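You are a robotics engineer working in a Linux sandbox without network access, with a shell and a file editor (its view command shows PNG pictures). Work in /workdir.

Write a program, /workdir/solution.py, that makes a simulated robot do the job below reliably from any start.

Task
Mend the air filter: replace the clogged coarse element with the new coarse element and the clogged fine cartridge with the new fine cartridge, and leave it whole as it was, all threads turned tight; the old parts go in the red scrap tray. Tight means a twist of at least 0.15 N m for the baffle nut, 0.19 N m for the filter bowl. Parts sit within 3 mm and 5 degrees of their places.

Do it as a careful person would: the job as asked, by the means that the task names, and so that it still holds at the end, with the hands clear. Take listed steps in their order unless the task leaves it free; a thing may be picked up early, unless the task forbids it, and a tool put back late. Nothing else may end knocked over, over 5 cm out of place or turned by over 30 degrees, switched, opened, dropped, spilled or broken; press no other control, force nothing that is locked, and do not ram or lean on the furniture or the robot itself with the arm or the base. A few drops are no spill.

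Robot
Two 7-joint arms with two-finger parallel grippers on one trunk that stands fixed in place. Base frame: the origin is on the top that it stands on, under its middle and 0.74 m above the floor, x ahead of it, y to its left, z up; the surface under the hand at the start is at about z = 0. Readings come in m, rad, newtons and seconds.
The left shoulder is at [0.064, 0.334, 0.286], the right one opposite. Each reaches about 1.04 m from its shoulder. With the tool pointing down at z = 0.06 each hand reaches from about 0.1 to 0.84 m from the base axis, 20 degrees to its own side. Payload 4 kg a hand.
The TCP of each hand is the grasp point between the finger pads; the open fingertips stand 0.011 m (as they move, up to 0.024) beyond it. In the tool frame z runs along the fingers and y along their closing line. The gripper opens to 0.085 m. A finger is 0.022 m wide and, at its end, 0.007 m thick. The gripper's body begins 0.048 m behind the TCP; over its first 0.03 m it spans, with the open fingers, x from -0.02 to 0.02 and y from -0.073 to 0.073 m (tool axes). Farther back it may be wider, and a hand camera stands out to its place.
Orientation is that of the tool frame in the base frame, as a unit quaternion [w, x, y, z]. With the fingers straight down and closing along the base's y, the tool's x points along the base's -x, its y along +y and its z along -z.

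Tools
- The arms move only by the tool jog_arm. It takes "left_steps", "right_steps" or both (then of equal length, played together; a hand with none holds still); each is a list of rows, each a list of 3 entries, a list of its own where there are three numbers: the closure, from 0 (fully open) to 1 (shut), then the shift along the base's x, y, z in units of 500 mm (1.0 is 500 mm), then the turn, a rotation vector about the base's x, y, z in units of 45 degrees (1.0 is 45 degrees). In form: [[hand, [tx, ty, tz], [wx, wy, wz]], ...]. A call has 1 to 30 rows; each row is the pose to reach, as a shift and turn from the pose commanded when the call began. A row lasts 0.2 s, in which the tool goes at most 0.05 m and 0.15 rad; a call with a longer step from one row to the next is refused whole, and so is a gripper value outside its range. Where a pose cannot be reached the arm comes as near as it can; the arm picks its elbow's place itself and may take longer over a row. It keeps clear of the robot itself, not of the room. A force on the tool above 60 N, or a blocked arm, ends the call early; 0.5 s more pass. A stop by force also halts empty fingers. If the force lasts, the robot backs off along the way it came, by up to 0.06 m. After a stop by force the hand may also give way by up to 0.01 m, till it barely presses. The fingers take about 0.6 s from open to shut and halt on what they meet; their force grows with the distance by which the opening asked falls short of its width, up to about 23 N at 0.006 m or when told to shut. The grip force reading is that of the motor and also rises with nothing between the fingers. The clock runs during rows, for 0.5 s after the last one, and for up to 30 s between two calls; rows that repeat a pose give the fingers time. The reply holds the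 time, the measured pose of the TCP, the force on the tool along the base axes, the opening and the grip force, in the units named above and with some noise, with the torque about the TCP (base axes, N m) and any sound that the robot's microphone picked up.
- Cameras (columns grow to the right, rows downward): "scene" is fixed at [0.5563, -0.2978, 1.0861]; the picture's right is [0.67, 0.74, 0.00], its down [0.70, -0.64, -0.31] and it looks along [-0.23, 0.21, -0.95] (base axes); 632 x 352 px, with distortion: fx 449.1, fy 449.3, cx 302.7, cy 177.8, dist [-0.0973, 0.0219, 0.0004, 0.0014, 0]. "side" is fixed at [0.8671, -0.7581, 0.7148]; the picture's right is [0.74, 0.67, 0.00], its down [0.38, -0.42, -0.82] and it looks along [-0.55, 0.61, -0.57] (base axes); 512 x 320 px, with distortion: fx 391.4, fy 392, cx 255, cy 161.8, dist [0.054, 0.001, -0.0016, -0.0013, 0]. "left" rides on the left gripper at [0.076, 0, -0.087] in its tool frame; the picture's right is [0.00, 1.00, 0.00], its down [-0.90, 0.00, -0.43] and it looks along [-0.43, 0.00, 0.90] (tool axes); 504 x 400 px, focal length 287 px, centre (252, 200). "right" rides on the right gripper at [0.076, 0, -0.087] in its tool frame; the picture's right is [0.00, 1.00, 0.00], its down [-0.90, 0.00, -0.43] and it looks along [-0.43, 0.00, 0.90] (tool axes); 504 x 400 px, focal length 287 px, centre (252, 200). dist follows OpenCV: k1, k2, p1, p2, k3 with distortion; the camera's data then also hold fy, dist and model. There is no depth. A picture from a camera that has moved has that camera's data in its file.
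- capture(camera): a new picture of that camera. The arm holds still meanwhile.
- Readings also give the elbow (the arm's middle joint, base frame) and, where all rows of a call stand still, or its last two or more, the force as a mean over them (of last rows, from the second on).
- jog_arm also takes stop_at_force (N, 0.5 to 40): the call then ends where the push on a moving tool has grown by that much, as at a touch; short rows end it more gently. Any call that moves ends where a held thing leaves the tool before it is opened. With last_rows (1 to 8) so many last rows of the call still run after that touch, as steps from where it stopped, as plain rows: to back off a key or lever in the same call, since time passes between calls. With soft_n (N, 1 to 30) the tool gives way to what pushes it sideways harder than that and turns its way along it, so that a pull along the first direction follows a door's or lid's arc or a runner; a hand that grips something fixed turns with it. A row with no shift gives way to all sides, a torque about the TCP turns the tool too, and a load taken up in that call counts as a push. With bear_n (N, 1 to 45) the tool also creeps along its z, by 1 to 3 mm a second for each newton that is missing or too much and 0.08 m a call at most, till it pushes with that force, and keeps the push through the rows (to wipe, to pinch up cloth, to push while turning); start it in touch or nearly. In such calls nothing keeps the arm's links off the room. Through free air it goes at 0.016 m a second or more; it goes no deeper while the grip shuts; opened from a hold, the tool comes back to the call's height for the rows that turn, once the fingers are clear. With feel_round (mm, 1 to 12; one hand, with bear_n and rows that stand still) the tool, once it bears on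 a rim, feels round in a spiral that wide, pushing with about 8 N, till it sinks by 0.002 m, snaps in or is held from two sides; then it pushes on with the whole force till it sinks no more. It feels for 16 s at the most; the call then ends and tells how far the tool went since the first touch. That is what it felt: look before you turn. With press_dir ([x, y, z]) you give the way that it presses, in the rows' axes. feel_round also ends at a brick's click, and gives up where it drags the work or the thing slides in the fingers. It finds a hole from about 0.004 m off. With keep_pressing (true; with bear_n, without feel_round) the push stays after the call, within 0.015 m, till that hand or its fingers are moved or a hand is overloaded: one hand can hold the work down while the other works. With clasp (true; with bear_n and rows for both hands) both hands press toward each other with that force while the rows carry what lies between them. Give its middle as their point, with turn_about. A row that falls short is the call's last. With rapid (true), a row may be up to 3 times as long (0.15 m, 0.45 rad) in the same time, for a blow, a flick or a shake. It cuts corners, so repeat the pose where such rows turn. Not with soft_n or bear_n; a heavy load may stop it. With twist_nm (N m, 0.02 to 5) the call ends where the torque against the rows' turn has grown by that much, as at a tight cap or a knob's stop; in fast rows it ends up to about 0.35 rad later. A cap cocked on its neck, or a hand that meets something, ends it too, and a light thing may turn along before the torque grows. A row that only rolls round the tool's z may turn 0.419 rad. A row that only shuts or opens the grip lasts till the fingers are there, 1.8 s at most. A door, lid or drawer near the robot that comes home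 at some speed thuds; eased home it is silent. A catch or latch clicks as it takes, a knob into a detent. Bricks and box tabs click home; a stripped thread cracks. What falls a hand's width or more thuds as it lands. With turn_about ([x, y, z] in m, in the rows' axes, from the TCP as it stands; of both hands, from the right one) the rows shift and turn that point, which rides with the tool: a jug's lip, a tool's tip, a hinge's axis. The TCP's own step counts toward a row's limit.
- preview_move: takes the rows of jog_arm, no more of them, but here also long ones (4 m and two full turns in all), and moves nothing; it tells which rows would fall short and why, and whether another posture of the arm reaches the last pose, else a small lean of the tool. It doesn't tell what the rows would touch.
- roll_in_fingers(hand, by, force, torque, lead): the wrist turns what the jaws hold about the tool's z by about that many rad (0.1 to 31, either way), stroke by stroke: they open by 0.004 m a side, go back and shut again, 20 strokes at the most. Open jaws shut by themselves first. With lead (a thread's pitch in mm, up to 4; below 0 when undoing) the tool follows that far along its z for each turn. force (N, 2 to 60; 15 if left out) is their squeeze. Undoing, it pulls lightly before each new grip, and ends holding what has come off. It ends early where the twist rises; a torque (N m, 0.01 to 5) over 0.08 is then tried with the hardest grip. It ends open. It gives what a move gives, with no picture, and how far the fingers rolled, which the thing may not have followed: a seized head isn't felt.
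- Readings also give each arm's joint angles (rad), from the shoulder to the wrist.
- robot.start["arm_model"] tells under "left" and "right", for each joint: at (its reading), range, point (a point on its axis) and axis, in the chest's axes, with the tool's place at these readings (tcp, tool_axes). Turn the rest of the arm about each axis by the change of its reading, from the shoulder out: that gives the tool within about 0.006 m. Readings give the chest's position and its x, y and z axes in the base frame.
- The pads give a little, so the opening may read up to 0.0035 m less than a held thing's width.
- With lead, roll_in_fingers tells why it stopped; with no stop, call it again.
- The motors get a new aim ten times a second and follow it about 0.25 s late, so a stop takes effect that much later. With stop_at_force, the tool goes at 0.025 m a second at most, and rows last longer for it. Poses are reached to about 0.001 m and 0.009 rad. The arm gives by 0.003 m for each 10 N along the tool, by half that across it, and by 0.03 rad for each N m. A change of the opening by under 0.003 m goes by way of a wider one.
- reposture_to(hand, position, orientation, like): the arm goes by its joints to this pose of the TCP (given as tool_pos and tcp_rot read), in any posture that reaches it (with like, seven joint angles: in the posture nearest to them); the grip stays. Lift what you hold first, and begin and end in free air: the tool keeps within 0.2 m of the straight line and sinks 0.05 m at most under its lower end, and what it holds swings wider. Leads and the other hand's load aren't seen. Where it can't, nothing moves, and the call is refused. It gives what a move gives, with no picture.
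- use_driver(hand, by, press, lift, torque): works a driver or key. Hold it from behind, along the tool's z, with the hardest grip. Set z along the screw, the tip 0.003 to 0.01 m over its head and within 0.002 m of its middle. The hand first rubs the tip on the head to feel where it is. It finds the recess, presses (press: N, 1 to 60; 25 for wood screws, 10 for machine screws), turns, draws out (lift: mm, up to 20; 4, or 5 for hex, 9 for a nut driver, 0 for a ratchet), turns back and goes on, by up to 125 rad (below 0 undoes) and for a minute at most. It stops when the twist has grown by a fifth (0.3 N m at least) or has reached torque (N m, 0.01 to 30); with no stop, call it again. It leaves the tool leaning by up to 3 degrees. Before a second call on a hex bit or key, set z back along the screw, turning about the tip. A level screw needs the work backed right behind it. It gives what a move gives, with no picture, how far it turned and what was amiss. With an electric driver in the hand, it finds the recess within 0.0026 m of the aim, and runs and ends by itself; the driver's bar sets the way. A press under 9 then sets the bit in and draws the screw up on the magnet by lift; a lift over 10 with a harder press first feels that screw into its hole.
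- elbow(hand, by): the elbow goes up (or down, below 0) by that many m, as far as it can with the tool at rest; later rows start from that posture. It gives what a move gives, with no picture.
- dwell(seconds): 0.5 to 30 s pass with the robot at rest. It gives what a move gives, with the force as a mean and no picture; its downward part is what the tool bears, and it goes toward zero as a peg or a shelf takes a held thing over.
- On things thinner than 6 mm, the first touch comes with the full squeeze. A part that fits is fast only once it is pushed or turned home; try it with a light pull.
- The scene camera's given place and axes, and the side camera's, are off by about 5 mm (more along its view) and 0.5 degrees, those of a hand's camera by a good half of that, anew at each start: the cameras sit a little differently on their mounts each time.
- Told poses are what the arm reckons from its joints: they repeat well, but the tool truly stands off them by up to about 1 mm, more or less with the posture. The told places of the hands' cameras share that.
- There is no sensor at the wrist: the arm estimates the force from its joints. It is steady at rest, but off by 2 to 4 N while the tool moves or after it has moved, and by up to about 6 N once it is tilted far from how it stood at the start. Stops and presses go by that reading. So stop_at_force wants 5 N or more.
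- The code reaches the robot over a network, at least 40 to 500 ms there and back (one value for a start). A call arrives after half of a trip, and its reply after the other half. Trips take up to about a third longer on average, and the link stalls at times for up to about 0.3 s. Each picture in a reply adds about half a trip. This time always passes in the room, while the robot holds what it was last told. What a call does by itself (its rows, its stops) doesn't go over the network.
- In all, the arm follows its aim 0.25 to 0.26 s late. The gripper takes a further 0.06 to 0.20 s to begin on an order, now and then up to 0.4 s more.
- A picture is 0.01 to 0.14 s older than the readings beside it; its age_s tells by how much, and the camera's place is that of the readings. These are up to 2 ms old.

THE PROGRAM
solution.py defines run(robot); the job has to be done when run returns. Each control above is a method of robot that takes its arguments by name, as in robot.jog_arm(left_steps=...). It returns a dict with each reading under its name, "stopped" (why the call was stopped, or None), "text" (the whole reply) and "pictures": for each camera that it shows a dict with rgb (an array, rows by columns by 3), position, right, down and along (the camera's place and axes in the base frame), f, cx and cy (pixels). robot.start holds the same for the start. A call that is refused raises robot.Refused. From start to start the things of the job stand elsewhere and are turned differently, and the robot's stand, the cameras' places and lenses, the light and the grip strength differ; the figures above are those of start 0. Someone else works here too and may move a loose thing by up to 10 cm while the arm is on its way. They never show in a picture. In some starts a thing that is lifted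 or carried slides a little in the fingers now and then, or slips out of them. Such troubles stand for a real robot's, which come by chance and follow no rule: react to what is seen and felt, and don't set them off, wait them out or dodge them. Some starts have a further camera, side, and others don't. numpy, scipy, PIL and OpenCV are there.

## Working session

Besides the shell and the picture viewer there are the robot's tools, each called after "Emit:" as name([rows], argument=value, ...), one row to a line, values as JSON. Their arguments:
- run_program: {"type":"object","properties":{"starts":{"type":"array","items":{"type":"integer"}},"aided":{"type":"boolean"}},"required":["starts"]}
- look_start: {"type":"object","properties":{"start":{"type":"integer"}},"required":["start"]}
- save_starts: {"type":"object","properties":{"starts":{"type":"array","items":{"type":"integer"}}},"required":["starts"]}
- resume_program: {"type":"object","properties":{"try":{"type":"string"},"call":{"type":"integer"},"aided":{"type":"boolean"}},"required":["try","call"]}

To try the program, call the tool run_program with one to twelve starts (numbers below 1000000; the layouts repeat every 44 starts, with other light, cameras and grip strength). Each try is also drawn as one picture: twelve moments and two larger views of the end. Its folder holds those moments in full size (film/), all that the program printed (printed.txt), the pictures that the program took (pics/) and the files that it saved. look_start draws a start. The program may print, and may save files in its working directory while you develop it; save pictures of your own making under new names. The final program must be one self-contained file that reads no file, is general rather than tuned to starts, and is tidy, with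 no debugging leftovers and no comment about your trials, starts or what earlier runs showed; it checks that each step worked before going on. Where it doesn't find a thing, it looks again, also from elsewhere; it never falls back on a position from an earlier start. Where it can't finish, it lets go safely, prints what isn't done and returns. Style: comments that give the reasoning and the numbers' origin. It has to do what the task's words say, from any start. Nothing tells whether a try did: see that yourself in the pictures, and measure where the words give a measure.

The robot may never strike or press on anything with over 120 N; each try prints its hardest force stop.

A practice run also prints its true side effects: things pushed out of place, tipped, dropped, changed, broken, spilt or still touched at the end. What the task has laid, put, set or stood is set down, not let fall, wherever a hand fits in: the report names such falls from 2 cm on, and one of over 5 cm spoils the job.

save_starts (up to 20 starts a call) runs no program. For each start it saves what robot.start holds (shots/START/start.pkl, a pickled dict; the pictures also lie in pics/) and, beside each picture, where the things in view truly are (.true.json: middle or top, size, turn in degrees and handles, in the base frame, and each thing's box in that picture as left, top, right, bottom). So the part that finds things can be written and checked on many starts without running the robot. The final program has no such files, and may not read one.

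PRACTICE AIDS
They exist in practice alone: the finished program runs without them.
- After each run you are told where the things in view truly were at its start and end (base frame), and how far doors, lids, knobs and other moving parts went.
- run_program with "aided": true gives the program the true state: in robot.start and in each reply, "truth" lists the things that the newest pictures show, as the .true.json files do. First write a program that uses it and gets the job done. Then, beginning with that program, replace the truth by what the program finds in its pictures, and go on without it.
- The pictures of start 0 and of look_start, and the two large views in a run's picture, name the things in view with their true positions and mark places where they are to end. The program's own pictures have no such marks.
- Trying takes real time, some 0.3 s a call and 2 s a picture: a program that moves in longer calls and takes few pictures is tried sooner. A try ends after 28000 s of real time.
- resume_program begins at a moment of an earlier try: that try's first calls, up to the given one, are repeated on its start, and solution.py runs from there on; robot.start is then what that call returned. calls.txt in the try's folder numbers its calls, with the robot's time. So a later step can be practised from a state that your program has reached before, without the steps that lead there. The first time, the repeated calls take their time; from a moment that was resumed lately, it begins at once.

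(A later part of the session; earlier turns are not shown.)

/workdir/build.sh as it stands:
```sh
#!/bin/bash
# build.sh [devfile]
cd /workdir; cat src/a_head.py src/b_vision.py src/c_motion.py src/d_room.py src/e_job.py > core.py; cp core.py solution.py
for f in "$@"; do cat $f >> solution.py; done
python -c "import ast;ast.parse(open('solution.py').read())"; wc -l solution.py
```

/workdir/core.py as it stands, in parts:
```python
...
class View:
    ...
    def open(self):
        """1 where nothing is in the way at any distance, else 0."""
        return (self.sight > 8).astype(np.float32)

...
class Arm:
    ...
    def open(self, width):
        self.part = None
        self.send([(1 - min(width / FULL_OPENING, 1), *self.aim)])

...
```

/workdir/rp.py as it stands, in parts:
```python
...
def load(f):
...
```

View /workdir/v/m.png

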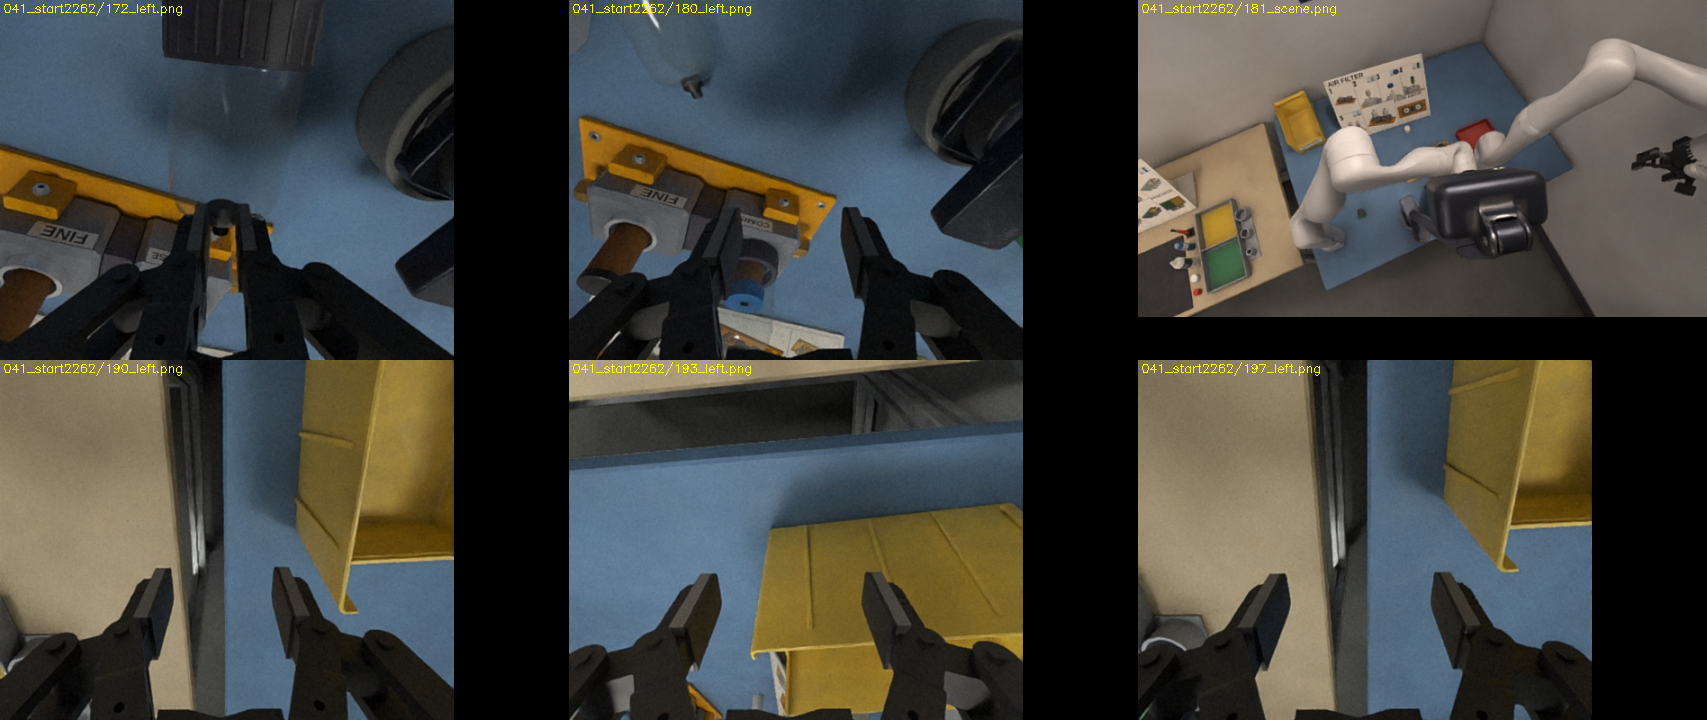

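```bash
cd /workdir && grep ROOM runs/041_start2262/log.txt | cut -c1-300; grep -n "SETBACK\|DROP\|STEP" runs/041_start2260/log.txt | cut -c1-150; grep ROOM runs/041_start2260/log.txt | cut -c1-300; grep -n SPOT runs/041_start2260/log.txt | cut -c1-160 | sed -n 8,60p
```

```text
   ROOM plate [ 0.2003 -0.1818  4.7129] coarse [ 0.2003 -0.1298  0.    ] tray [ 0.20286306 -0.44966049  1.54829633] leaf [ 0.42712746 -0.08612142  4.62973106] bin [0.5937498  0.28835514 1.63579633] 0.6481763 [[-0.6, -0.31], [0.6, 0.53]]
   ROOM plate [ 0.2012 -0.1736  4.7213] coarse [ 0.2008 -0.1216  0.    ] tray [ 0.20089328 -0.44046867  1.57532925] leaf [ 0.42354735 -0.08895894  4.62379356] bin [0.5937498  0.28835514 1.63579633] 0.6481763 [[-0.6, -0.31], [0.6, 0.53]]
1:STEP prepare []
15:STEP remove ["coarse filter's bowl"]
42:STEP get ["coarse filter's bowl"]
53:DROP coarse filter's bowl [ 0.305 -0.137  0.123]
54:SETBACK the coarse filter's bowl slipped out of the fingers
59:STEP get ["coarse filter's bowl"]
84:STEP get ["coarse filter's bowl"]
95:DROP coarse filter's bowl [ 0.256 -0.178  0.148]
96:SETBACK the coarse filter's bowl slipped out of the fingers
101:STEP get ["coarse filter's bowl"]
130:STEP get ["coarse filter's bowl"]
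142:DROP coarse filter's bowl [ 0.32  -0.12   0.119]
143:SETBACK the coarse filter's bowl slipped out of the fingers
148:STEP get ["coarse filter's bowl"]
166:DROP coarse filter's bowl [ 0.308 -0.133  0.125]
167:SETBACK the coarse filter's bowl slipped out of the fingers
172:STEP get ["coarse filter's bowl"]
207:DROP coarse filter's bowl [ 0.256 -0.177  0.151]
208:SETBACK the coarse filter's bowl slipped out of the fingers
213:STEP get ["coarse filter's bowl"]
259:SETBACK the left arm has no free way to [-0.22  0.05  0.3 ]
261:SETBACK reposture_to was refused: it found no way there; nothing moved
294:SETBACK stopped (right hand): the arm was blocked (upper arm on something outside); the commanded pose is now the measured one
317:SETBACK the right arm has no free way to [0.27 0.18 0.3 ]
320:SETBACK the right arm has no free way to [0.06 0.22 0.3 ]
328:SETBACK the coarse filter's bowl is nowhere to be seen
355:DROP coarse filter's bowl [ 0.32 -0.12  0.12]
356:SETBACK the coarse filter's bowl slipped out of the fingers
361:STEP get ["coarse filter's bowl"]
376:STEP withdraw []
   ROOM plate [ 0.1606 -0.1828  1.5708] coarse [ 0.1606 -0.2348  0.    ] tray [0.15519209 0.07913914 1.57079633] leaf [-0.02689337 -0.31121662  1.45579633] bin [-0.23963082 -0.65677151  2.7875268 ] 0.23680298 [[-0.59, -0.32], [0.59, 0.53]]
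   ROOM plate [ 0.1477 -0.1813  1.5839] coarse [ 0.1484 -0.2333  0.    ] tray [0.14078089 0.07959052 1.57079633] leaf [-0.03261039 -0.30832319  1.45142133] bin [-0.23571708 -0.65753187  2.80799388] 0.23786066 [[-0.6, -0.33], [0.59, 0.53]]
68:   SPOT coarse filter's bowl left [ 0.31  -0.133  0.047] [0. 0. 1.] true ([0.312, -0.131, 0.047], 0) err [-2. -2.  0.]
88:   SPOT coarse filter's bowl left [ 0.321 -0.12   0.047] [0. 0. 1.] true ([0.32, -0.121, 0.047], 0) err [1. 1. 0.]
103:   SPOT coarse filter's bowl left False False true ([0.271, -0.159, 0.047], 0) err False
105:   SPOT coarse filter's bowl scene False False true ([0.271, -0.159, 0.047], 0) err False
107:   SPOT coarse filter's bowl side [ 0.276 -0.161  0.047] [0. 0. 1.] true ([0.271, -0.159, 0.047], 0) err [ 5. -2.  0.]
110:   SPOT coarse filter's bowl left [ 0.274 -0.157  0.047] [0. 0. 1.] true ([0.271, -0.159, 0.047], 0) err [3. 2. 0.]
114:   SPOT coarse filter's bowl left [ 0.272 -0.161  0.047] [0. 0. 1.] true ([0.271, -0.159, 0.047], 0) err [ 1. -2.  0.]
134:   SPOT coarse filter's bowl left [ 0.321 -0.12   0.047] [0. 0. 1.] true ([0.32, -0.12, 0.047], 0) err [1. 0. 0.]
150:   SPOT coarse filter's bowl left [ 0.314 -0.136  0.047] [0. 0. 1.] true ([0.31, -0.136, 0.047], 0) err [ 4. -0.  0.]
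153:   SPOT coarse filter's bowl left [ 0.316 -0.135  0.047] [0. 0. 1.] true ([0.31, -0.136, 0.047], 0) err [6. 1. 0.]
157:   SPOT coarse filter's bowl left [ 0.312 -0.136  0.047] [0. 0. 1.] true ([0.31, -0.136, 0.047], 0) err [2. 0. 0.]
174:   SPOT coarse filter's bowl left [ 0.318 -0.215  0.026] [ 0.44 -0.9   0.  ] true ([0.31, -0.217, 0.025], 92) err [8. 2. 0.]
177:   SPOT coarse filter's bowl left [ 0.312 -0.221  0.026] [ 0.55 -0.83  0.  ] true ([0.31, -0.217, 0.025], 92) err [ 2. -4.  0.]
181:   SPOT coarse filter's bowl left [ 0.312 -0.221  0.026] [ 0.55 -0.84  0.  ] true ([0.31, -0.217, 0.025], 92) err [ 2. -4.  0.]
197:   SPOT coarse filter's bowl left [ 0.338 -0.163  0.047] [0. 0. 1.] true ([0.341, -0.16, 0.047], 0) err [-3. -3.  0.]
215:   SPOT coarse filter's bowl left [ 0.238 -0.193  0.047] [0. 0. 1.] true ([0.234, -0.194, 0.047], 0) err [4. 1. 0.]
218:   SPOT coarse filter's bowl left False False true ([0.234, -0.194, 0.047], 0) err False
219:   SPOT coarse filter's bowl left False False true ([0.234, -0.194, 0.047], 0) err False
221:   SPOT coarse filter's bowl scene False False true ([0.234, -0.194, 0.047], 0) err False
223:   SPOT coarse filter's bowl side False False true ([0.234, -0.194, 0.047], 0) err False
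227:   SPOT coarse filter's bowl left [ 0.238 -0.195  0.047] [0. 0. 1.] true ([0.234, -0.194, 0.047], 0) err [ 4. -1.  0.]
230:   SPOT coarse filter's bowl left False False true ([0.234, -0.194, 0.047], 0) err False
231:   SPOT coarse filter's bowl left False False true ([0.234, -0.194, 0.047], 0) err False
234:   SPOT coarse filter's bowl left False False true ([0.234, -0.194, 0.047], 0) err False
236:   SPOT coarse filter's bowl scene False False true ([0.234, -0.194, 0.047], 0) err False
238:   SPOT coarse filter's bowl side False False true ([0.234, -0.194, 0.047], 0) err False
243:   SPOT coarse filter's bowl right [ 0.232 -0.151  0.026] [0.04 1.   0.  ] true ([0.234, -0.194, 0.047], 0) err [ -2.  43. -22.]
249:   SPOT coarse filter's bowl left False False true ([0.234, -0.194, 0.047], 0) err False
250:   SPOT coarse filter's bowl right False False true ([0.234, -0.194, 0.047], 0) err False
254:   SPOT coarse filter's bowl left False False true ([0.234, -0.194, 0.047], 0) err False
256:   SPOT coarse filter's bowl scene False False true ([0.234, -0.194, 0.047], 0) err False
258:   SPOT coarse filter's bowl side False False true ([0.234, -0.194, 0.047], 0) err False
266:   SPOT coarse filter's bowl right False False true ([0.234, -0.194, 0.047], 0) err False
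273:   SPOT coarse filter's bowl right False False true ([0.234, -0.194, 0.047], 0) err False
275:   SPOT coarse filter's bowl scene False False true ([0.234, -0.194, 0.047], 0) err False
277:   SPOT coarse filter's bowl side False False true ([0.234, -0.194, 0.047], 0) err False
282:   SPOT coarse filter's bowl right False False true ([0.234, -0.194, 0.047], 0) err False
286:   SPOT coarse filter's bowl left False False true ([0.234, -0.194, 0.047], 0) err False
288:   SPOT coarse filter's bowl scene False False true ([0.234, -0.194, 0.047], 0) err False
290:   SPOT coarse filter's bowl side False False true ([0.234, -0.194, 0.047], 0) err False
299:   SPOT coarse filter's bowl right False False true ([0.234, -0.194, 0.047], 0) err False
305:   SPOT coarse filter's bowl left False False true ([0.234, -0.194, 0.047], 0) err False
307:   SPOT coarse filter's bowl scene False False true ([0.234, -0.194, 0.047], 0) err False
309:   SPOT coarse filter's bowl side [ 0.238 -0.232  0.03 ] [-0.98  0.22  0.  ] true ([0.234, -0.194, 0.047], 0) err [  4. -38. -16.]
313:   SPOT coarse filter's bowl left False False true ([0.234, -0.194, 0.047], 0) err False
314:   SPOT coarse filter's bowl side False False true ([0.234, -0.194, 0.047], 0) err False
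324:   SPOT coarse filter's bowl right False False true ([0.234, -0.194, 0.047], 0) err False
331:   SPOT coarse filter's bowl right False False true ([0.234, -0.194, 0.047], 0) err False
333:   SPOT coarse filter's bowl scene [ 0.221 -0.197  0.026] [0.8 0.6 0. ] true ([0.234, -0.194, 0.047], 0) err [-13.  -3. -22.]
336:   SPOT coarse filter's bowl right [ 0.235 -0.193  0.047] [0. 0. 1.] true ([0.234, -0.194, 0.047], 0) err [1. 1. 0.]
343:   SPOT coarse filter's bowl left [ 0.234 -0.195  0.047] [0. 0. 1.] true ([0.234, -0.194, 0.047], 0) err [ 0. -1.  0.]
363:   SPOT coarse filter's bowl left [ 0.323 -0.121  0.047] [0. 0. 1.] true ([0.32, -0.12, 0.047], 0) err [ 3. -1.  0.]
366:   SPOT coarse filter's bowl left [ 0.323 -0.118  0.047] [0. 0. 1.] true ([0.32, -0.12, 0.047], 0) err [3. 2. 0.]
```

```bash
cd /workdir && sed -n '213,232p' runs/041_start2260/log.txt | cut -c1-150; cat t_one.py; cat rp.py; ls runs/041_start2260/ | head -50 | tr '\n' ' '
```

```text
STEP get ["coarse filter's bowl"]
165  425.7 capture<look<tour<seek capture {'camera': 'left'}
   SPOT coarse filter's bowl left [ 0.238 -0.193  0.047] [0. 0. 1.] true ([0.234, -0.194, 0.047], 0) err [4. 1. 0.]
166  431.0 jog_arm<drive<go<travel cpu2 l p(0.2103 -0.1644 0.1600) y2.35 tl0.006 o0.0496 F(1 -2 3) T-0.08 q3 -0.41 q7 -0.71 n13
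167  431.0 capture<look<inspect<seek capture {'camera': 'left'}
   SPOT coarse filter's bowl left False False true ([0.234, -0.194, 0.047], 0) err False
   SPOT coarse filter's bowl left False False true ([0.234, -0.194, 0.047], 0) err False
168  431.0 capture<look<tour<seek cpu2 capture {'camera': 'scene'}
   SPOT coarse filter's bowl scene False False true ([0.234, -0.194, 0.047], 0) err False
169  431.0 capture<look<tour<seek cpu2 capture {'camera': 'side'}
   SPOT coarse filter's bowl side False False true ([0.234, -0.194, 0.047], 0) err False
170  440.0 drive<go<travel<visit cpu2 l:repo p(0.2129 -0.0397 0.3005) y3.01 tl0.002 o0.0496 F(-0 -1 1) T0.04 q3 -0.03 q7 -1.06
171  440.9 jog_arm<glide<drive<go l p(0.2125 -0.0395 0.2998) y3.01 tl0.000 o0.0496 F(0 -0 2) T0.06 q3 -0.03 q7 -1.05 n1
172  440.9 capture<look<tour<seek capture {'camera': 'left'}
   SPOT coarse filter's bowl left [ 0.238 -0.195  0.047] [0. 0. 1.] true ([0.234, -0.194, 0.047], 0) err [ 4. -1.  0.]
173  445.1 jog_arm<drive<go<travel cpu2 l p(0.2101 -0.1670 0.1591) y2.36 tl0.007 o0.0496 F(0 0 4) T-0.03 q3 -0.17 q7 -0.58 n7
174  445.1 capture<look<inspect<seek capture {'camera': 'left'}
   SPOT coarse filter's bowl left False False true ([0.234, -0.194, 0.047], 0) err False
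   SPOT coarse filter's bowl left False False true ([0.234, -0.194, 0.047], 0) err False
175  452.3 jog_arm<drive<go<travel cpu2 l p(0.0596 -0.0695 0.2997) y0.52 tl0.002 o0.0496 F(0 -2 1) T-0.13 q3 -0.70 q7 0.85 n20
import sys,rp,pickle,time
from rp import *
import t_bowl
H=pickle.load(open('/tmp/heads.pkl','rb'))
tiles=[]
for a in sys.argv[1:]:
    s,n=a.split('/'); f=glob.glob('runs/0*%s/spot_%s.pkl'%(s,n))[0]
    c=time.process_time(); job,part,view,d,t=load(f); c1=time.process_time()
    fits=sorted(job.fits(part,view,bool(d['near'])),key=lambda x:-x[0]); c2=time.process_time()
    print(a,'near',d['near'],'misses',len(part.misses),t and (t['centre'],t['tilt']),'time %.1f %.1f'%(c1-c,c2-c1),len(fits))
    img=d['picture']['rgb'][...,::-1].copy(); img=cv2.resize(img,None,fx=1.5,fy=1.5)
    m=cv2.resize((view.sight<8).astype(np.uint8),None,fx=1.5,fy=1.5,interpolation=0)
    img[cv2.morphologyEx(m,cv2.MORPH_GRADIENT,np.ones((2,2),np.uint8))>0]=(255,0,255)
    for k,(sc,foot,axis) in enumerate(fits[:3]):
        band=max(0.0012,1.4*np.linalg.norm(foot-view.position)/view.focal[0]); L=np.dstack([view.logs,view.colours['dark']]); o=[]
        for pc in BOWL.shape:
            i,ou=(outline(view,foot[None],axis[None],pc,g) for g in(-band,band)); ch=view.read(L,i)-view.read(L,ou); se=view.sees(ou)
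            o+=[ch[...,3].mean(),np.tanh(np.linalg.norm(ch[...,:3],axis=-1)/0.35).mean(),se.mean()]
            for p in view.project(outline(view,foot[None],axis[None],pc,0))[0]: cv2.circle(img,tuple(map(int,p*1.5)),1,[(0,255,0),(0,255,255),(0,0,255)][k],-1)
        print('  %.2f'%sc,(foot+axis*0.047).round(3),axis.round(2),np.round(o,2))
    tiles.append(cv2.resize(img,(756,600)))
if len(tiles)%2: tiles.append(0*tiles[0])
cv2.imwrite('v/m.png',np.vstack([np.hstack(tiles[i:i+2]) for i in range(0,len(tiles),2)]))
"""replay of spot samples"""
import os; os.environ['OMP_NUM_THREADS']='1'; os.environ['OPENBLAS_NUM_THREADS']='1'
import pickle,glob,sys,numpy as np,cam,core
from core import *
cv2.setNumThreads(1)
NAMES = {'new element': 'new coarse element', 'new cartridge': 'new fine cartridge', 'clogged element': 'clogged coarse element', 'clogged cartridge': 'clogged fine cartridge', 'baffle nut': 'baffle nut'}
class R:
    def __init__(s,i): s.start=cam.start(i)
_jobs={}
def load(f):
    d=pickle.load(open(f,'rb')); lay=int(f.split('start')[1].split('/')[0])%44
    job=Job(R(lay)); room=job.room
    for k,v in d['room'].items(): setattr(room,k,v)
    room.coarse.centre,room.fine.centre=d['centres']
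    for p,q in zip(room.parts,d['parts']):
        for k,v in q.items(): setattr(p,k,v)
    part=next(p for p in room.parts if p.name==d['part'])
    job.choose_arms() if '--arms' in sys.argv else None
    view=View(d['picture']); view.position=d['position']; view.sight=d['sight'].astype(np.float32); view.sight[view.sight==0]=7
    part.misses.clear()
    if d['camera'] in('left','right'):
        import re
        op=0.085
        for l in open(os.path.dirname(f)+'/log.txt'):
            m=re.match(r' *(\d+) .* %s(:\w+)? p\(.* o(0\.\d+)'%d['camera'][0],l)
            if m and int(m.group(1))<=d['call']: op=float(m.group(3))
        rot=view.axes.T@np.array([[0,1,0],[-0.9,0,-0.43],[-0.43,0,0.9]])/1; rot=rotation(rotation_vector(rot)); pos=view.position-rot@CAMERA
        b=hand_balls(op); b=b[b[:,2]>-0.08]; old=view.sight; view.sight=np.full_like(old,9); view.hide_robot(b[:,:3]@rot.T+pos,b[:,3]*1.55); view.sight=np.minimum(old,view.sight)
    name=NAMES.get(part.name,'filter bowl'); ts=[t for t in d['truth'] if t['name']==name and 'centre' in t]
    if name=='filter bowl':
        o=room.fine_bowl if part is room.coarse_bowl else room.coarse_bowl
        ts=[t for t in ts if o.foot is None or np.linalg.norm(o.middle-t['centre'])>0.03]
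    return job,part,view,d,(ts[0] if ts else None)
def visible(view,t):
    if not t or t['centre'][2]<-0.1: return False
    c=np.array(t['centre']); p=view.project(c); h,w=view.sight.shape
    return bool(15<p[0]<w-15 and 15<p[1]<h-15 and view.sees(c+0.012*grid((-1,1),(-1,1),[0])).all())
def one(f):
    job,part,view,d,t=load(f); vis=visible(view,t)
    fits=list(job.fits(part,view,bool(d['near']))); best=max(fits,key=lambda x:x[0],default=(0,None,None))
    mid=lambda x:x[1]+x[2]*part.kind.height/2
    good=max([x[0] for x in fits if t and np.linalg.norm((mid(x)-t['centre'])[:2])<0.02],default=-1)
    if best[0]>=0.6: res='TP' if t and np.linalg.norm((mid(best)-t['centre'])[:2])<0.02 else 'FP'
    else: res='FN' if vis else 'TN'
    return f,d['camera'],d['call'],part.name,res,round(float(best[0]),2),round(float(good),2),t and t['centre'],t and t.get('tilt'),vis,None if best[1] is None else mid(best).round(3).tolist()
def files(pat='runs/0*'):
    fs=sorted(glob.glob(pat+'/spot_*.pkl'))
    return [f for f in fs if int(f[-7:-4])<30 or int(f[-7:-4])%3==0]
if __name__=='__main__':
    import multiprocessing,collections
    with multiprocessing.Pool(2) as P: res=P.map(one,files(sys.argv[1] if len(sys.argv)>1 else 'runs/0*'))
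    pickle.dump(res,open('/tmp/rp.pkl','wb'))
    c=collections.defaultdict(collections.Counter)
    for r in res: c[(r[3].split()[-1] if 'bowl' in r[3] else r[3], 'hand' if r[1] in('left','right') else 'fixed')][r[4]]+=1
    for k in sorted(c): print(k,dict(c[k]))
    for cam in ('hand','fixed'):
        r=[x for x in res if (x[1] in('left','right'))==(cam=='hand')]
        for k in ('TP','FP','FN'):
            if any(x[4]==k for x in r): print(cam,k,'best',np.percentile([x[5] for x in r if x[4]==k],(5,25,50,75,95)).round(2),'good',np.percentile([x[6] for x in r if x[4]==k],(5,25,50,75,95)).round(2))
calls.txt film film.png log.txt pics printed.txt solution.py spot_001.pkl spot_002.pkl spot_003.pkl spot_004.pkl spot_005.pkl spot_006.pkl spot_007.pkl spot_008.pkl spot_009.pkl spot_010.pkl spot_011.pkl spot_012.pkl spot_013.pkl spot_014.pkl spot_015.pkl spot_016.pkl spot_017.pkl spot_018.pkl spot_019.pkl spot_020.pkl spot_021.pkl spot_022.pkl spot_023.pkl spot_024.pkl spot_025.pkl spot_026.pkl spot_027.pkl spot_028.pkl spot_029.pkl spot_030.pkl spot_031.pkl spot_032.pkl spot_033.pkl spot_034.pkl spot_035.pkl spot_036.pkl spot_037.pkl spot_038.pkl spot_039.pkl spot_040.pkl spot_041.pkl spot_042.pkl spot_043.pkl 
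```

```bash
cd /workdir && python - <<'E'
import pickle,glob
for f in sorted(glob.glob('runs/041_start2260/spot_*.pkl')):
    d=pickle.load(open(f,'rb')); print(f[-7:-4],d['call'],d['camera'],d['near'],end=' | ')
E
```

```text
001 46 left 0.0 | 002 48 left True | 003 51 left True | 004 79 left 0.0 | 005 80 scene 0.0 | 006 81 side 0.0 | 007 83 left True | 008 86 left True | 009 115 left 0.0 | 010 117 left True | 011 120 left True | 012 132 left 0.0 | 013 134 left True | 014 137 left True | 015 165 left 0.0 | 016 167 left True | 017 165 left 0.0 | 018 168 scene 0.0 | 019 169 side 0.0 | 020 172 left 0.0 | 021 174 left True | 022 172 left 0.0 | 023 176 left 0.0 | 024 177 scene 0.0 | 025 178 side 0.0 | 026 182 right 0.0 | 027 187 left True | 028 182 right 0.0 | 029 190 left 0.0 | 030 191 scene 0.0 | 031 192 side 0.0 | 032 197 right 0.0 | 033 203 right 0.0 | 034 204 scene 0.0 | 035 205 side 0.0 | 036 209 right 0.0 | 037 212 left 0.0 | 038 213 scene 0.0 | 039 214 side 0.0 | 040 221 right 0.0 | 041 226 left 0.0 | 042 227 scene 0.0 | 043 228 side 0.0 | 044 231 left True | 045 228 side 0.0 | 046 238 right 0.0 | 047 242 right 0.0 | 048 243 scene 0.0 | 049 245 right True | 050 251 left True | 051 266 left 0.0 | 052 268 left True | 053 271 left True | 
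```

```bash
cd /workdir && ./build.sh dev_log.py >/dev/null; python t_one.py 41_start2260/016 41_start2260/027 41_start2260/044 41_start2260/049
```

```text
41_start2260/016 near True misses 0 ([0.234, -0.194, 0.047], 0) time 0.0 0.6 12
  0.52 [ 0.265 -0.214  0.047] [0. 0. 1.] [0.12 0.31 1.   0.48 0.71 1.  ]
  0.52 [ 0.231 -0.182  0.047] [0. 0. 1.] [0.16 0.42 1.   0.29 0.53 1.  ]
  0.47 [ 0.236 -0.197  0.047] [0. 0. 1.] [0.13 0.45 1.   0.35 0.89 1.  ]
41_start2260/027 near True misses 0 ([0.234, -0.194, 0.047], 0) time 0.0 0.9 26
  0.47 [ 0.234 -0.199  0.047] [0. 0. 1.] [0.06 0.63 1.   0.38 0.82 1.  ]
  0.47 [ 0.231 -0.198  0.047] [0. 0. 1.] [-0.    0.54  1.    0.39  0.92  1.  ]
  0.46 [ 0.231 -0.197  0.047] [0. 0. 1.] [0.15 0.6  1.   0.31 0.84 1.  ]
41_start2260/044 near True misses 0 ([0.234, -0.194, 0.047], 0) time 0.0 0.9 15
  0.54 [ 0.221 -0.212  0.047] [0. 0. 1.] [0.03 0.36 1.   0.54 0.68 1.  ]
  0.50 [ 0.232 -0.194  0.047] [0. 0. 1.] [0.19 0.67 1.   0.57 0.96 1.  ]
  0.49 [ 0.256 -0.243  0.047] [0. 0. 1.] [-0.04  0.27  1.    0.28  0.82  1.  ]
41_start2260/049 near True misses 0 ([0.234, -0.194, 0.047], 0) time 0.0 0.8 16
  0.65 [ 0.235 -0.193  0.047] [0. 0. 1.] [0.31 0.52 1.   0.17 0.87 1.  ]
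  0.54 [ 0.222 -0.202  0.026] [0.93 0.37 0.  ] [-0.02  0.55  1.    0.4   0.38  1.  ]
  0.37 [ 0.192 -0.221  0.088] [-0.71 -0.7   0.  ] [0.06 0.45 1.   0.42 0.67 1.  ]
```

View /workdir/v/m.png

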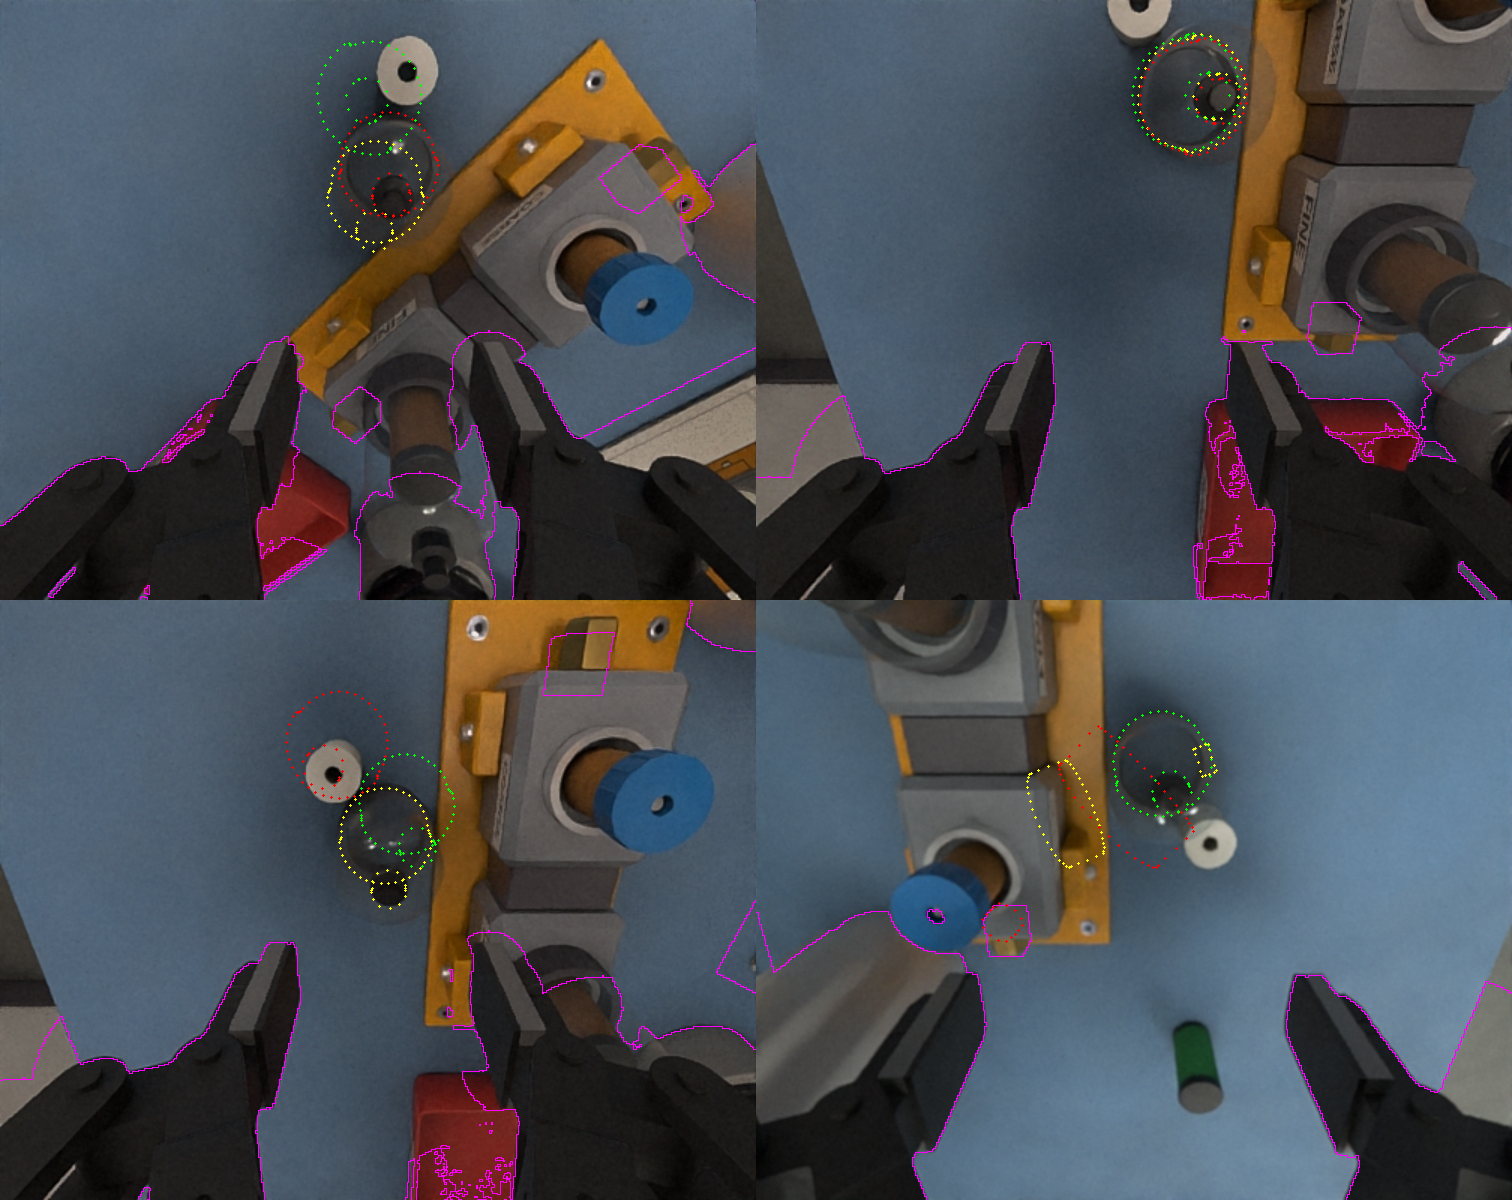

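```bash
cd /workdir && sed -n '232,330p' runs/041_start2260/log.txt | grep -v "SPOT\|capture" | cut -c1-160; sed -n '215,219p' runs/041_start2260/calls.txt
```

```text
175  452.3 jog_arm<drive<go<travel cpu2 l p(0.0596 -0.0695 0.2997) y0.52 tl0.002 o0.0496 F(0 -2 1) T-0.13 q3 -0.70 q7 0.85 n20
179  462.5 drive<go<make_way<travel cpu2 l:repo p(0.3568 0.0332 0.4399) y2.36 tl0.004 o0.0496 F(-2 -1 1) T-0.06 q3 -0.05 q7 -0.01
180  463.4 jog_arm<glide<drive<go l p(0.3564 0.0329 0.4398) y2.36 tl0.004 o0.0496 F(-2 -2 2) T-0.14 q3 -0.05 q7 -0.02 n1
181  468.1 jog_arm<drive<go<travel r p(0.2502 -0.5207 0.2998) y1.31 tl0.002 o0.0853 F(-1 1 -1) T0.13 q3 -0.54 q7 -0.98 n19
183  472.9 drive<go<make_way<travel cpu2 r:repo p(-0.1506 -0.6938 0.3401) y-0.56 tl0.000 o0.0853 F(-1 0 -0) T0.02 q3 0.11 q7 -1.57
184  473.9 jog_arm<glide<drive<go r p(-0.1504 -0.6938 0.3401) y-0.56 tl0.002 o0.0853 F(-1 0 -0) T-0.01 q3 0.11 q7 -1.57 n1
185  477.0 drive<go<travel<visit l:repo p(0.2602 -0.1234 0.1596) y1.57 tl0.003 o0.0496 F(-1 0 3) T0.08 q3 -0.04 q7 0.39
186  477.9 jog_arm<glide<drive<go l p(0.2602 -0.1235 0.1601) y1.57 tl0.002 o0.0496 F(-1 1 2) T0.02 q3 -0.04 q7 0.39 n1
188  485.6 jog_arm<drive<go<travel cpu2 l p(0.0679 -0.0741 0.2961) y-0.43 tl0.006 o0.0496 F(2 -2 1) T-0.03 q3 -0.56 q7 1.87 n21
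189  486.5 jog_arm<drive<go<travel l p(0.0601 -0.0690 0.3007) y-0.52 tl0.006 o0.0496 F(3 -0 1) T-0.10 q3 -0.59 q7 1.93 n1
SETBACK the left arm has no free way to [-0.22  0.05  0.3 ]
193 REFUSED reposture_to it found no way there; nothing moved
SETBACK reposture_to was refused: it found no way there; nothing moved
194  497.7 drive<go<make_way<travel cpu4 l:repo p(0.3575 0.0333 0.4407) y0.76 tl0.003 o0.0496 F(0 -1 1) T-0.08 q3 -0.06 q7 1.59
195  498.6 jog_arm<glide<drive<go l p(0.3558 0.0327 0.4397) y0.76 tl0.004 o0.0496 F(2 -1 1) T0.00 q3 -0.06 q7 1.58 n1
196  503.4 jog_arm<drive<go<travel r p(0.3296 -0.3300 0.2991) y1.05 tl0.008 o0.0853 F(-0 -1 1) T0.03 q3 -0.84 q7 -1.99 n20
198  507.1 drive<go<make_way<travel cpu2 l:repo p(0.4236 0.1206 0.4398) y1.02 tl0.003 o0.0496 F(-3 -1 2) T-0.03 q3 0.04 q7 1.61
199  508.0 jog_arm<glide<drive<go l p(0.4231 0.1196 0.4401) y1.02 tl0.000 o0.0496 F(-2 0 2) T-0.03 q3 0.04 q7 1.61 n1
200  511.4 drive<go<travel<visit r:repo p(0.1710 -0.2483 0.3867) y1.47 tl0.204 o0.0853 F(-0 1 1) T-0.02 q3 -0.47 q7 -2.10
201  519.0 drive<go<travel<visit r:repo p(-0.1895 -0.2271 0.2997) y-2.49 tl0.004 o0.0853 F(-1 2 1) T0.08 q3 -0.12 q7 -2.08
202  519.9 jog_arm<glide<drive<go r p(-0.1895 -0.2267 0.2998) y-2.49 tl0.004 o0.0853 F(-1 1 0) T0.11 q3 -0.12 q7 -2.07 n1
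206  531.9 jog_arm<drive<go<travel cpu3 r p(0.3712 -0.3682 0.3106) y2.25 tl0.006 o0.0853 F(-1 2 -0) T0.11 q3 1.29 q7 -1.45 n21
207  536.2 jog_arm<drive<go<travel r p(0.0610 -0.7297 0.3000) y1.57 tl0.002 o0.0853 F(-0 1 0) T0.18 q3 1.29 q7 -0.92 n14
208  537.9 jog_arm<glide<drive<go r p(0.0587 -0.7302 0.3002) y1.57 tl0.002 o0.0853 F(0 1 0) T0.20 q3 1.29 q7 -0.91 n1
210  545.6 drive<go<travel<visit cpu2 l:repo p(0.0593 -0.0704 0.2999) y1.57 tl0.003 o0.0496 F(0 -1 3) T-0.12 q3 0.00 q7 0.01
211  546.6 jog_arm<glide<drive<go l p(0.0605 -0.0696 0.2997) y1.58 tl0.003 o0.0496 F(-1 -1 3) T-0.19 q3 0.00 q7 0.00 n1
215  556.3 drive<go<make_way<travel cpu2 l:repo p(0.3571 0.0334 0.3398) y2.36 tl0.003 o0.0496 F(-3 -2 2) T-0.02 q3 -0.02 q7 -0.00
216  557.2 jog_arm<glide<drive<go l p(0.3561 0.0324 0.3398) y2.36 tl0.000 o0.0496 F(-1 -1 2) T-0.10 q3 -0.02 q7 -0.01 n1
217  564.1 drive<go<travel<visit r:repo p(-0.0286 -0.4553 0.5510) y2.28 tl1.203 o0.0853 F(-2 1 1) T-0.11 q3 0.12 q7 -0.29 STOP stopped (right hand): the arm was
SETBACK stopped (right hand): the arm was blocked (upper arm on something outside); the commanded pose is now the measured one
218  570.5 drive<go<travel<visit r:repo p(-0.0819 -0.2094 0.4699) y-2.22 tl0.426 o0.0853 F(-1 0 -0) T0.25 q3 -0.02 q7 -1.45
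219  573.5 drive<go<travel<visit r:repo p(-0.3098 -0.1772 0.2994) y-2.49 tl0.002 o0.0853 F(-0 0 0) T0.31 q3 -0.07 q7 -2.11
220  574.4 jog_arm<glide<drive<go r p(-0.3097 -0.1773 0.3006) y-2.49 tl0.003 o0.0853 F(0 0 -0) T0.18 q3 -0.07 q7 -2.11 n1
222  578.5 jog_arm<drive<go<make_way r p(-0.0810 -0.1885 0.4408) y-2.39 tl0.000 o0.0853 F(-2 2 1) T-0.01 q3 0.09 q7 -1.65 n8
223  580.5 drive<go<travel<visit l:repo p(0.2694 -0.1780 0.2997) y1.96 tl0.004 o0.0496 F(1 0 2) T-0.11 q3 -0.02 q7 -0.01
224  581.4 jog_arm<glide<drive<go l p(0.2715 -0.1778 0.3002) y1.96 tl0.000 o0.0496 F(0 0 2) T0.00 q3 -0.03 q7 -0.01 n1
225  582.3 jog_arm<glide<drive<go l p(0.2696 -0.1782 0.2999) y1.96 tl0.000 o0.0496 F(1 -0 3) T0.00 q3 -0.03 q7 -0.01 n1
229  590.1 jog_arm<drive<go<make_way cpu3 r p(-0.0821 -0.1883 0.4404) y-2.39 tl0.004 o0.0853 F(-2 2 1) T0.03 q3 0.09 q7 -1.65 n1
230  591.7 jog_arm<drive<go<travel l p(0.2372 -0.1919 0.1608) y1.57 tl0.004 o0.0496 F(-3 -2 1) T-0.18 q3 -0.13 q7 0.26 n4
232  600.8 jog_arm<drive<go<make_way cpu4 l p(0.2711 -0.0435 0.4290) y-2.68 tl0.007 o0.0496 F(0 -2 -0) T-0.14 q3 0.35 q7 -1.43 n21
233  601.8 jog_arm<drive<go<make_way l p(0.2688 -0.0344 0.4391) y-2.58 tl0.004 o0.0496 F(-1 -2 2) T-0.13 q3 0.36 q7 -1.52 n1
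SETBACK the right arm has no free way to [0.27 0.18 0.3 ]
234  604.7 drive<go<make_way<travel l:repo p(0.4237 0.1198 0.4400) y-2.06 tl0.004 o0.0496 F(-2 -1 3) T0.00 q3 0.01 q7 -1.60
235  605.7 jog_arm<glide<drive<go l p(0.4235 0.1193 0.4397) y-2.06 tl0.004 o0.0496 F(-2 -1 3) T-0.05 q3 0.01 q7 -1.60 n1
SETBACK the right arm has no free way to [0.06 0.22 0.3 ]
236  610.7 jog_arm<drive<go<travel r p(0.4998 -0.1926 0.3740) y3.10 tl0.041 o0.0853 F(0 2 -0) T0.08 q3 1.22 q7 0.07 n21
237  613.4 jog_arm<drive<go<travel r p(0.5683 -0.5405 0.2996) y2.75 tl0.004 o0.0853 F(0 1 0) T0.06 q3 1.09 q7 0.43 n10
239  621.7 drive<go<travel<visit cpu3 r:repo p(0.3076 -0.1499 0.3180) y-1.00 tl0.400 o0.0853 F(-0 1 -1) T0.08 q3 0.35 q7 1.82
240  624.7 drive<go<travel<visit r:repo p(0.0594 0.0698 0.3004) y0.52 tl0.004 o0.0853 F(-1 -0 -1) T0.10 q3 -0.06 q7 2.08
241  625.6 jog_arm<glide<drive<go r p(0.0601 0.0703 0.3001) y0.52 tl0.004 o0.0853 F(-2 -0 -0) T0.12 q3 -0.06 q7 2.09 n1
SETBACK the coarse filter's bowl is nowhere to be seen
RECOVER
215 557.2 s jog_arm
216 564.1 s reposture_to
217 570.5 s reposture_to
218 573.5 s reposture_to
219 574.4 s jog_arm
```

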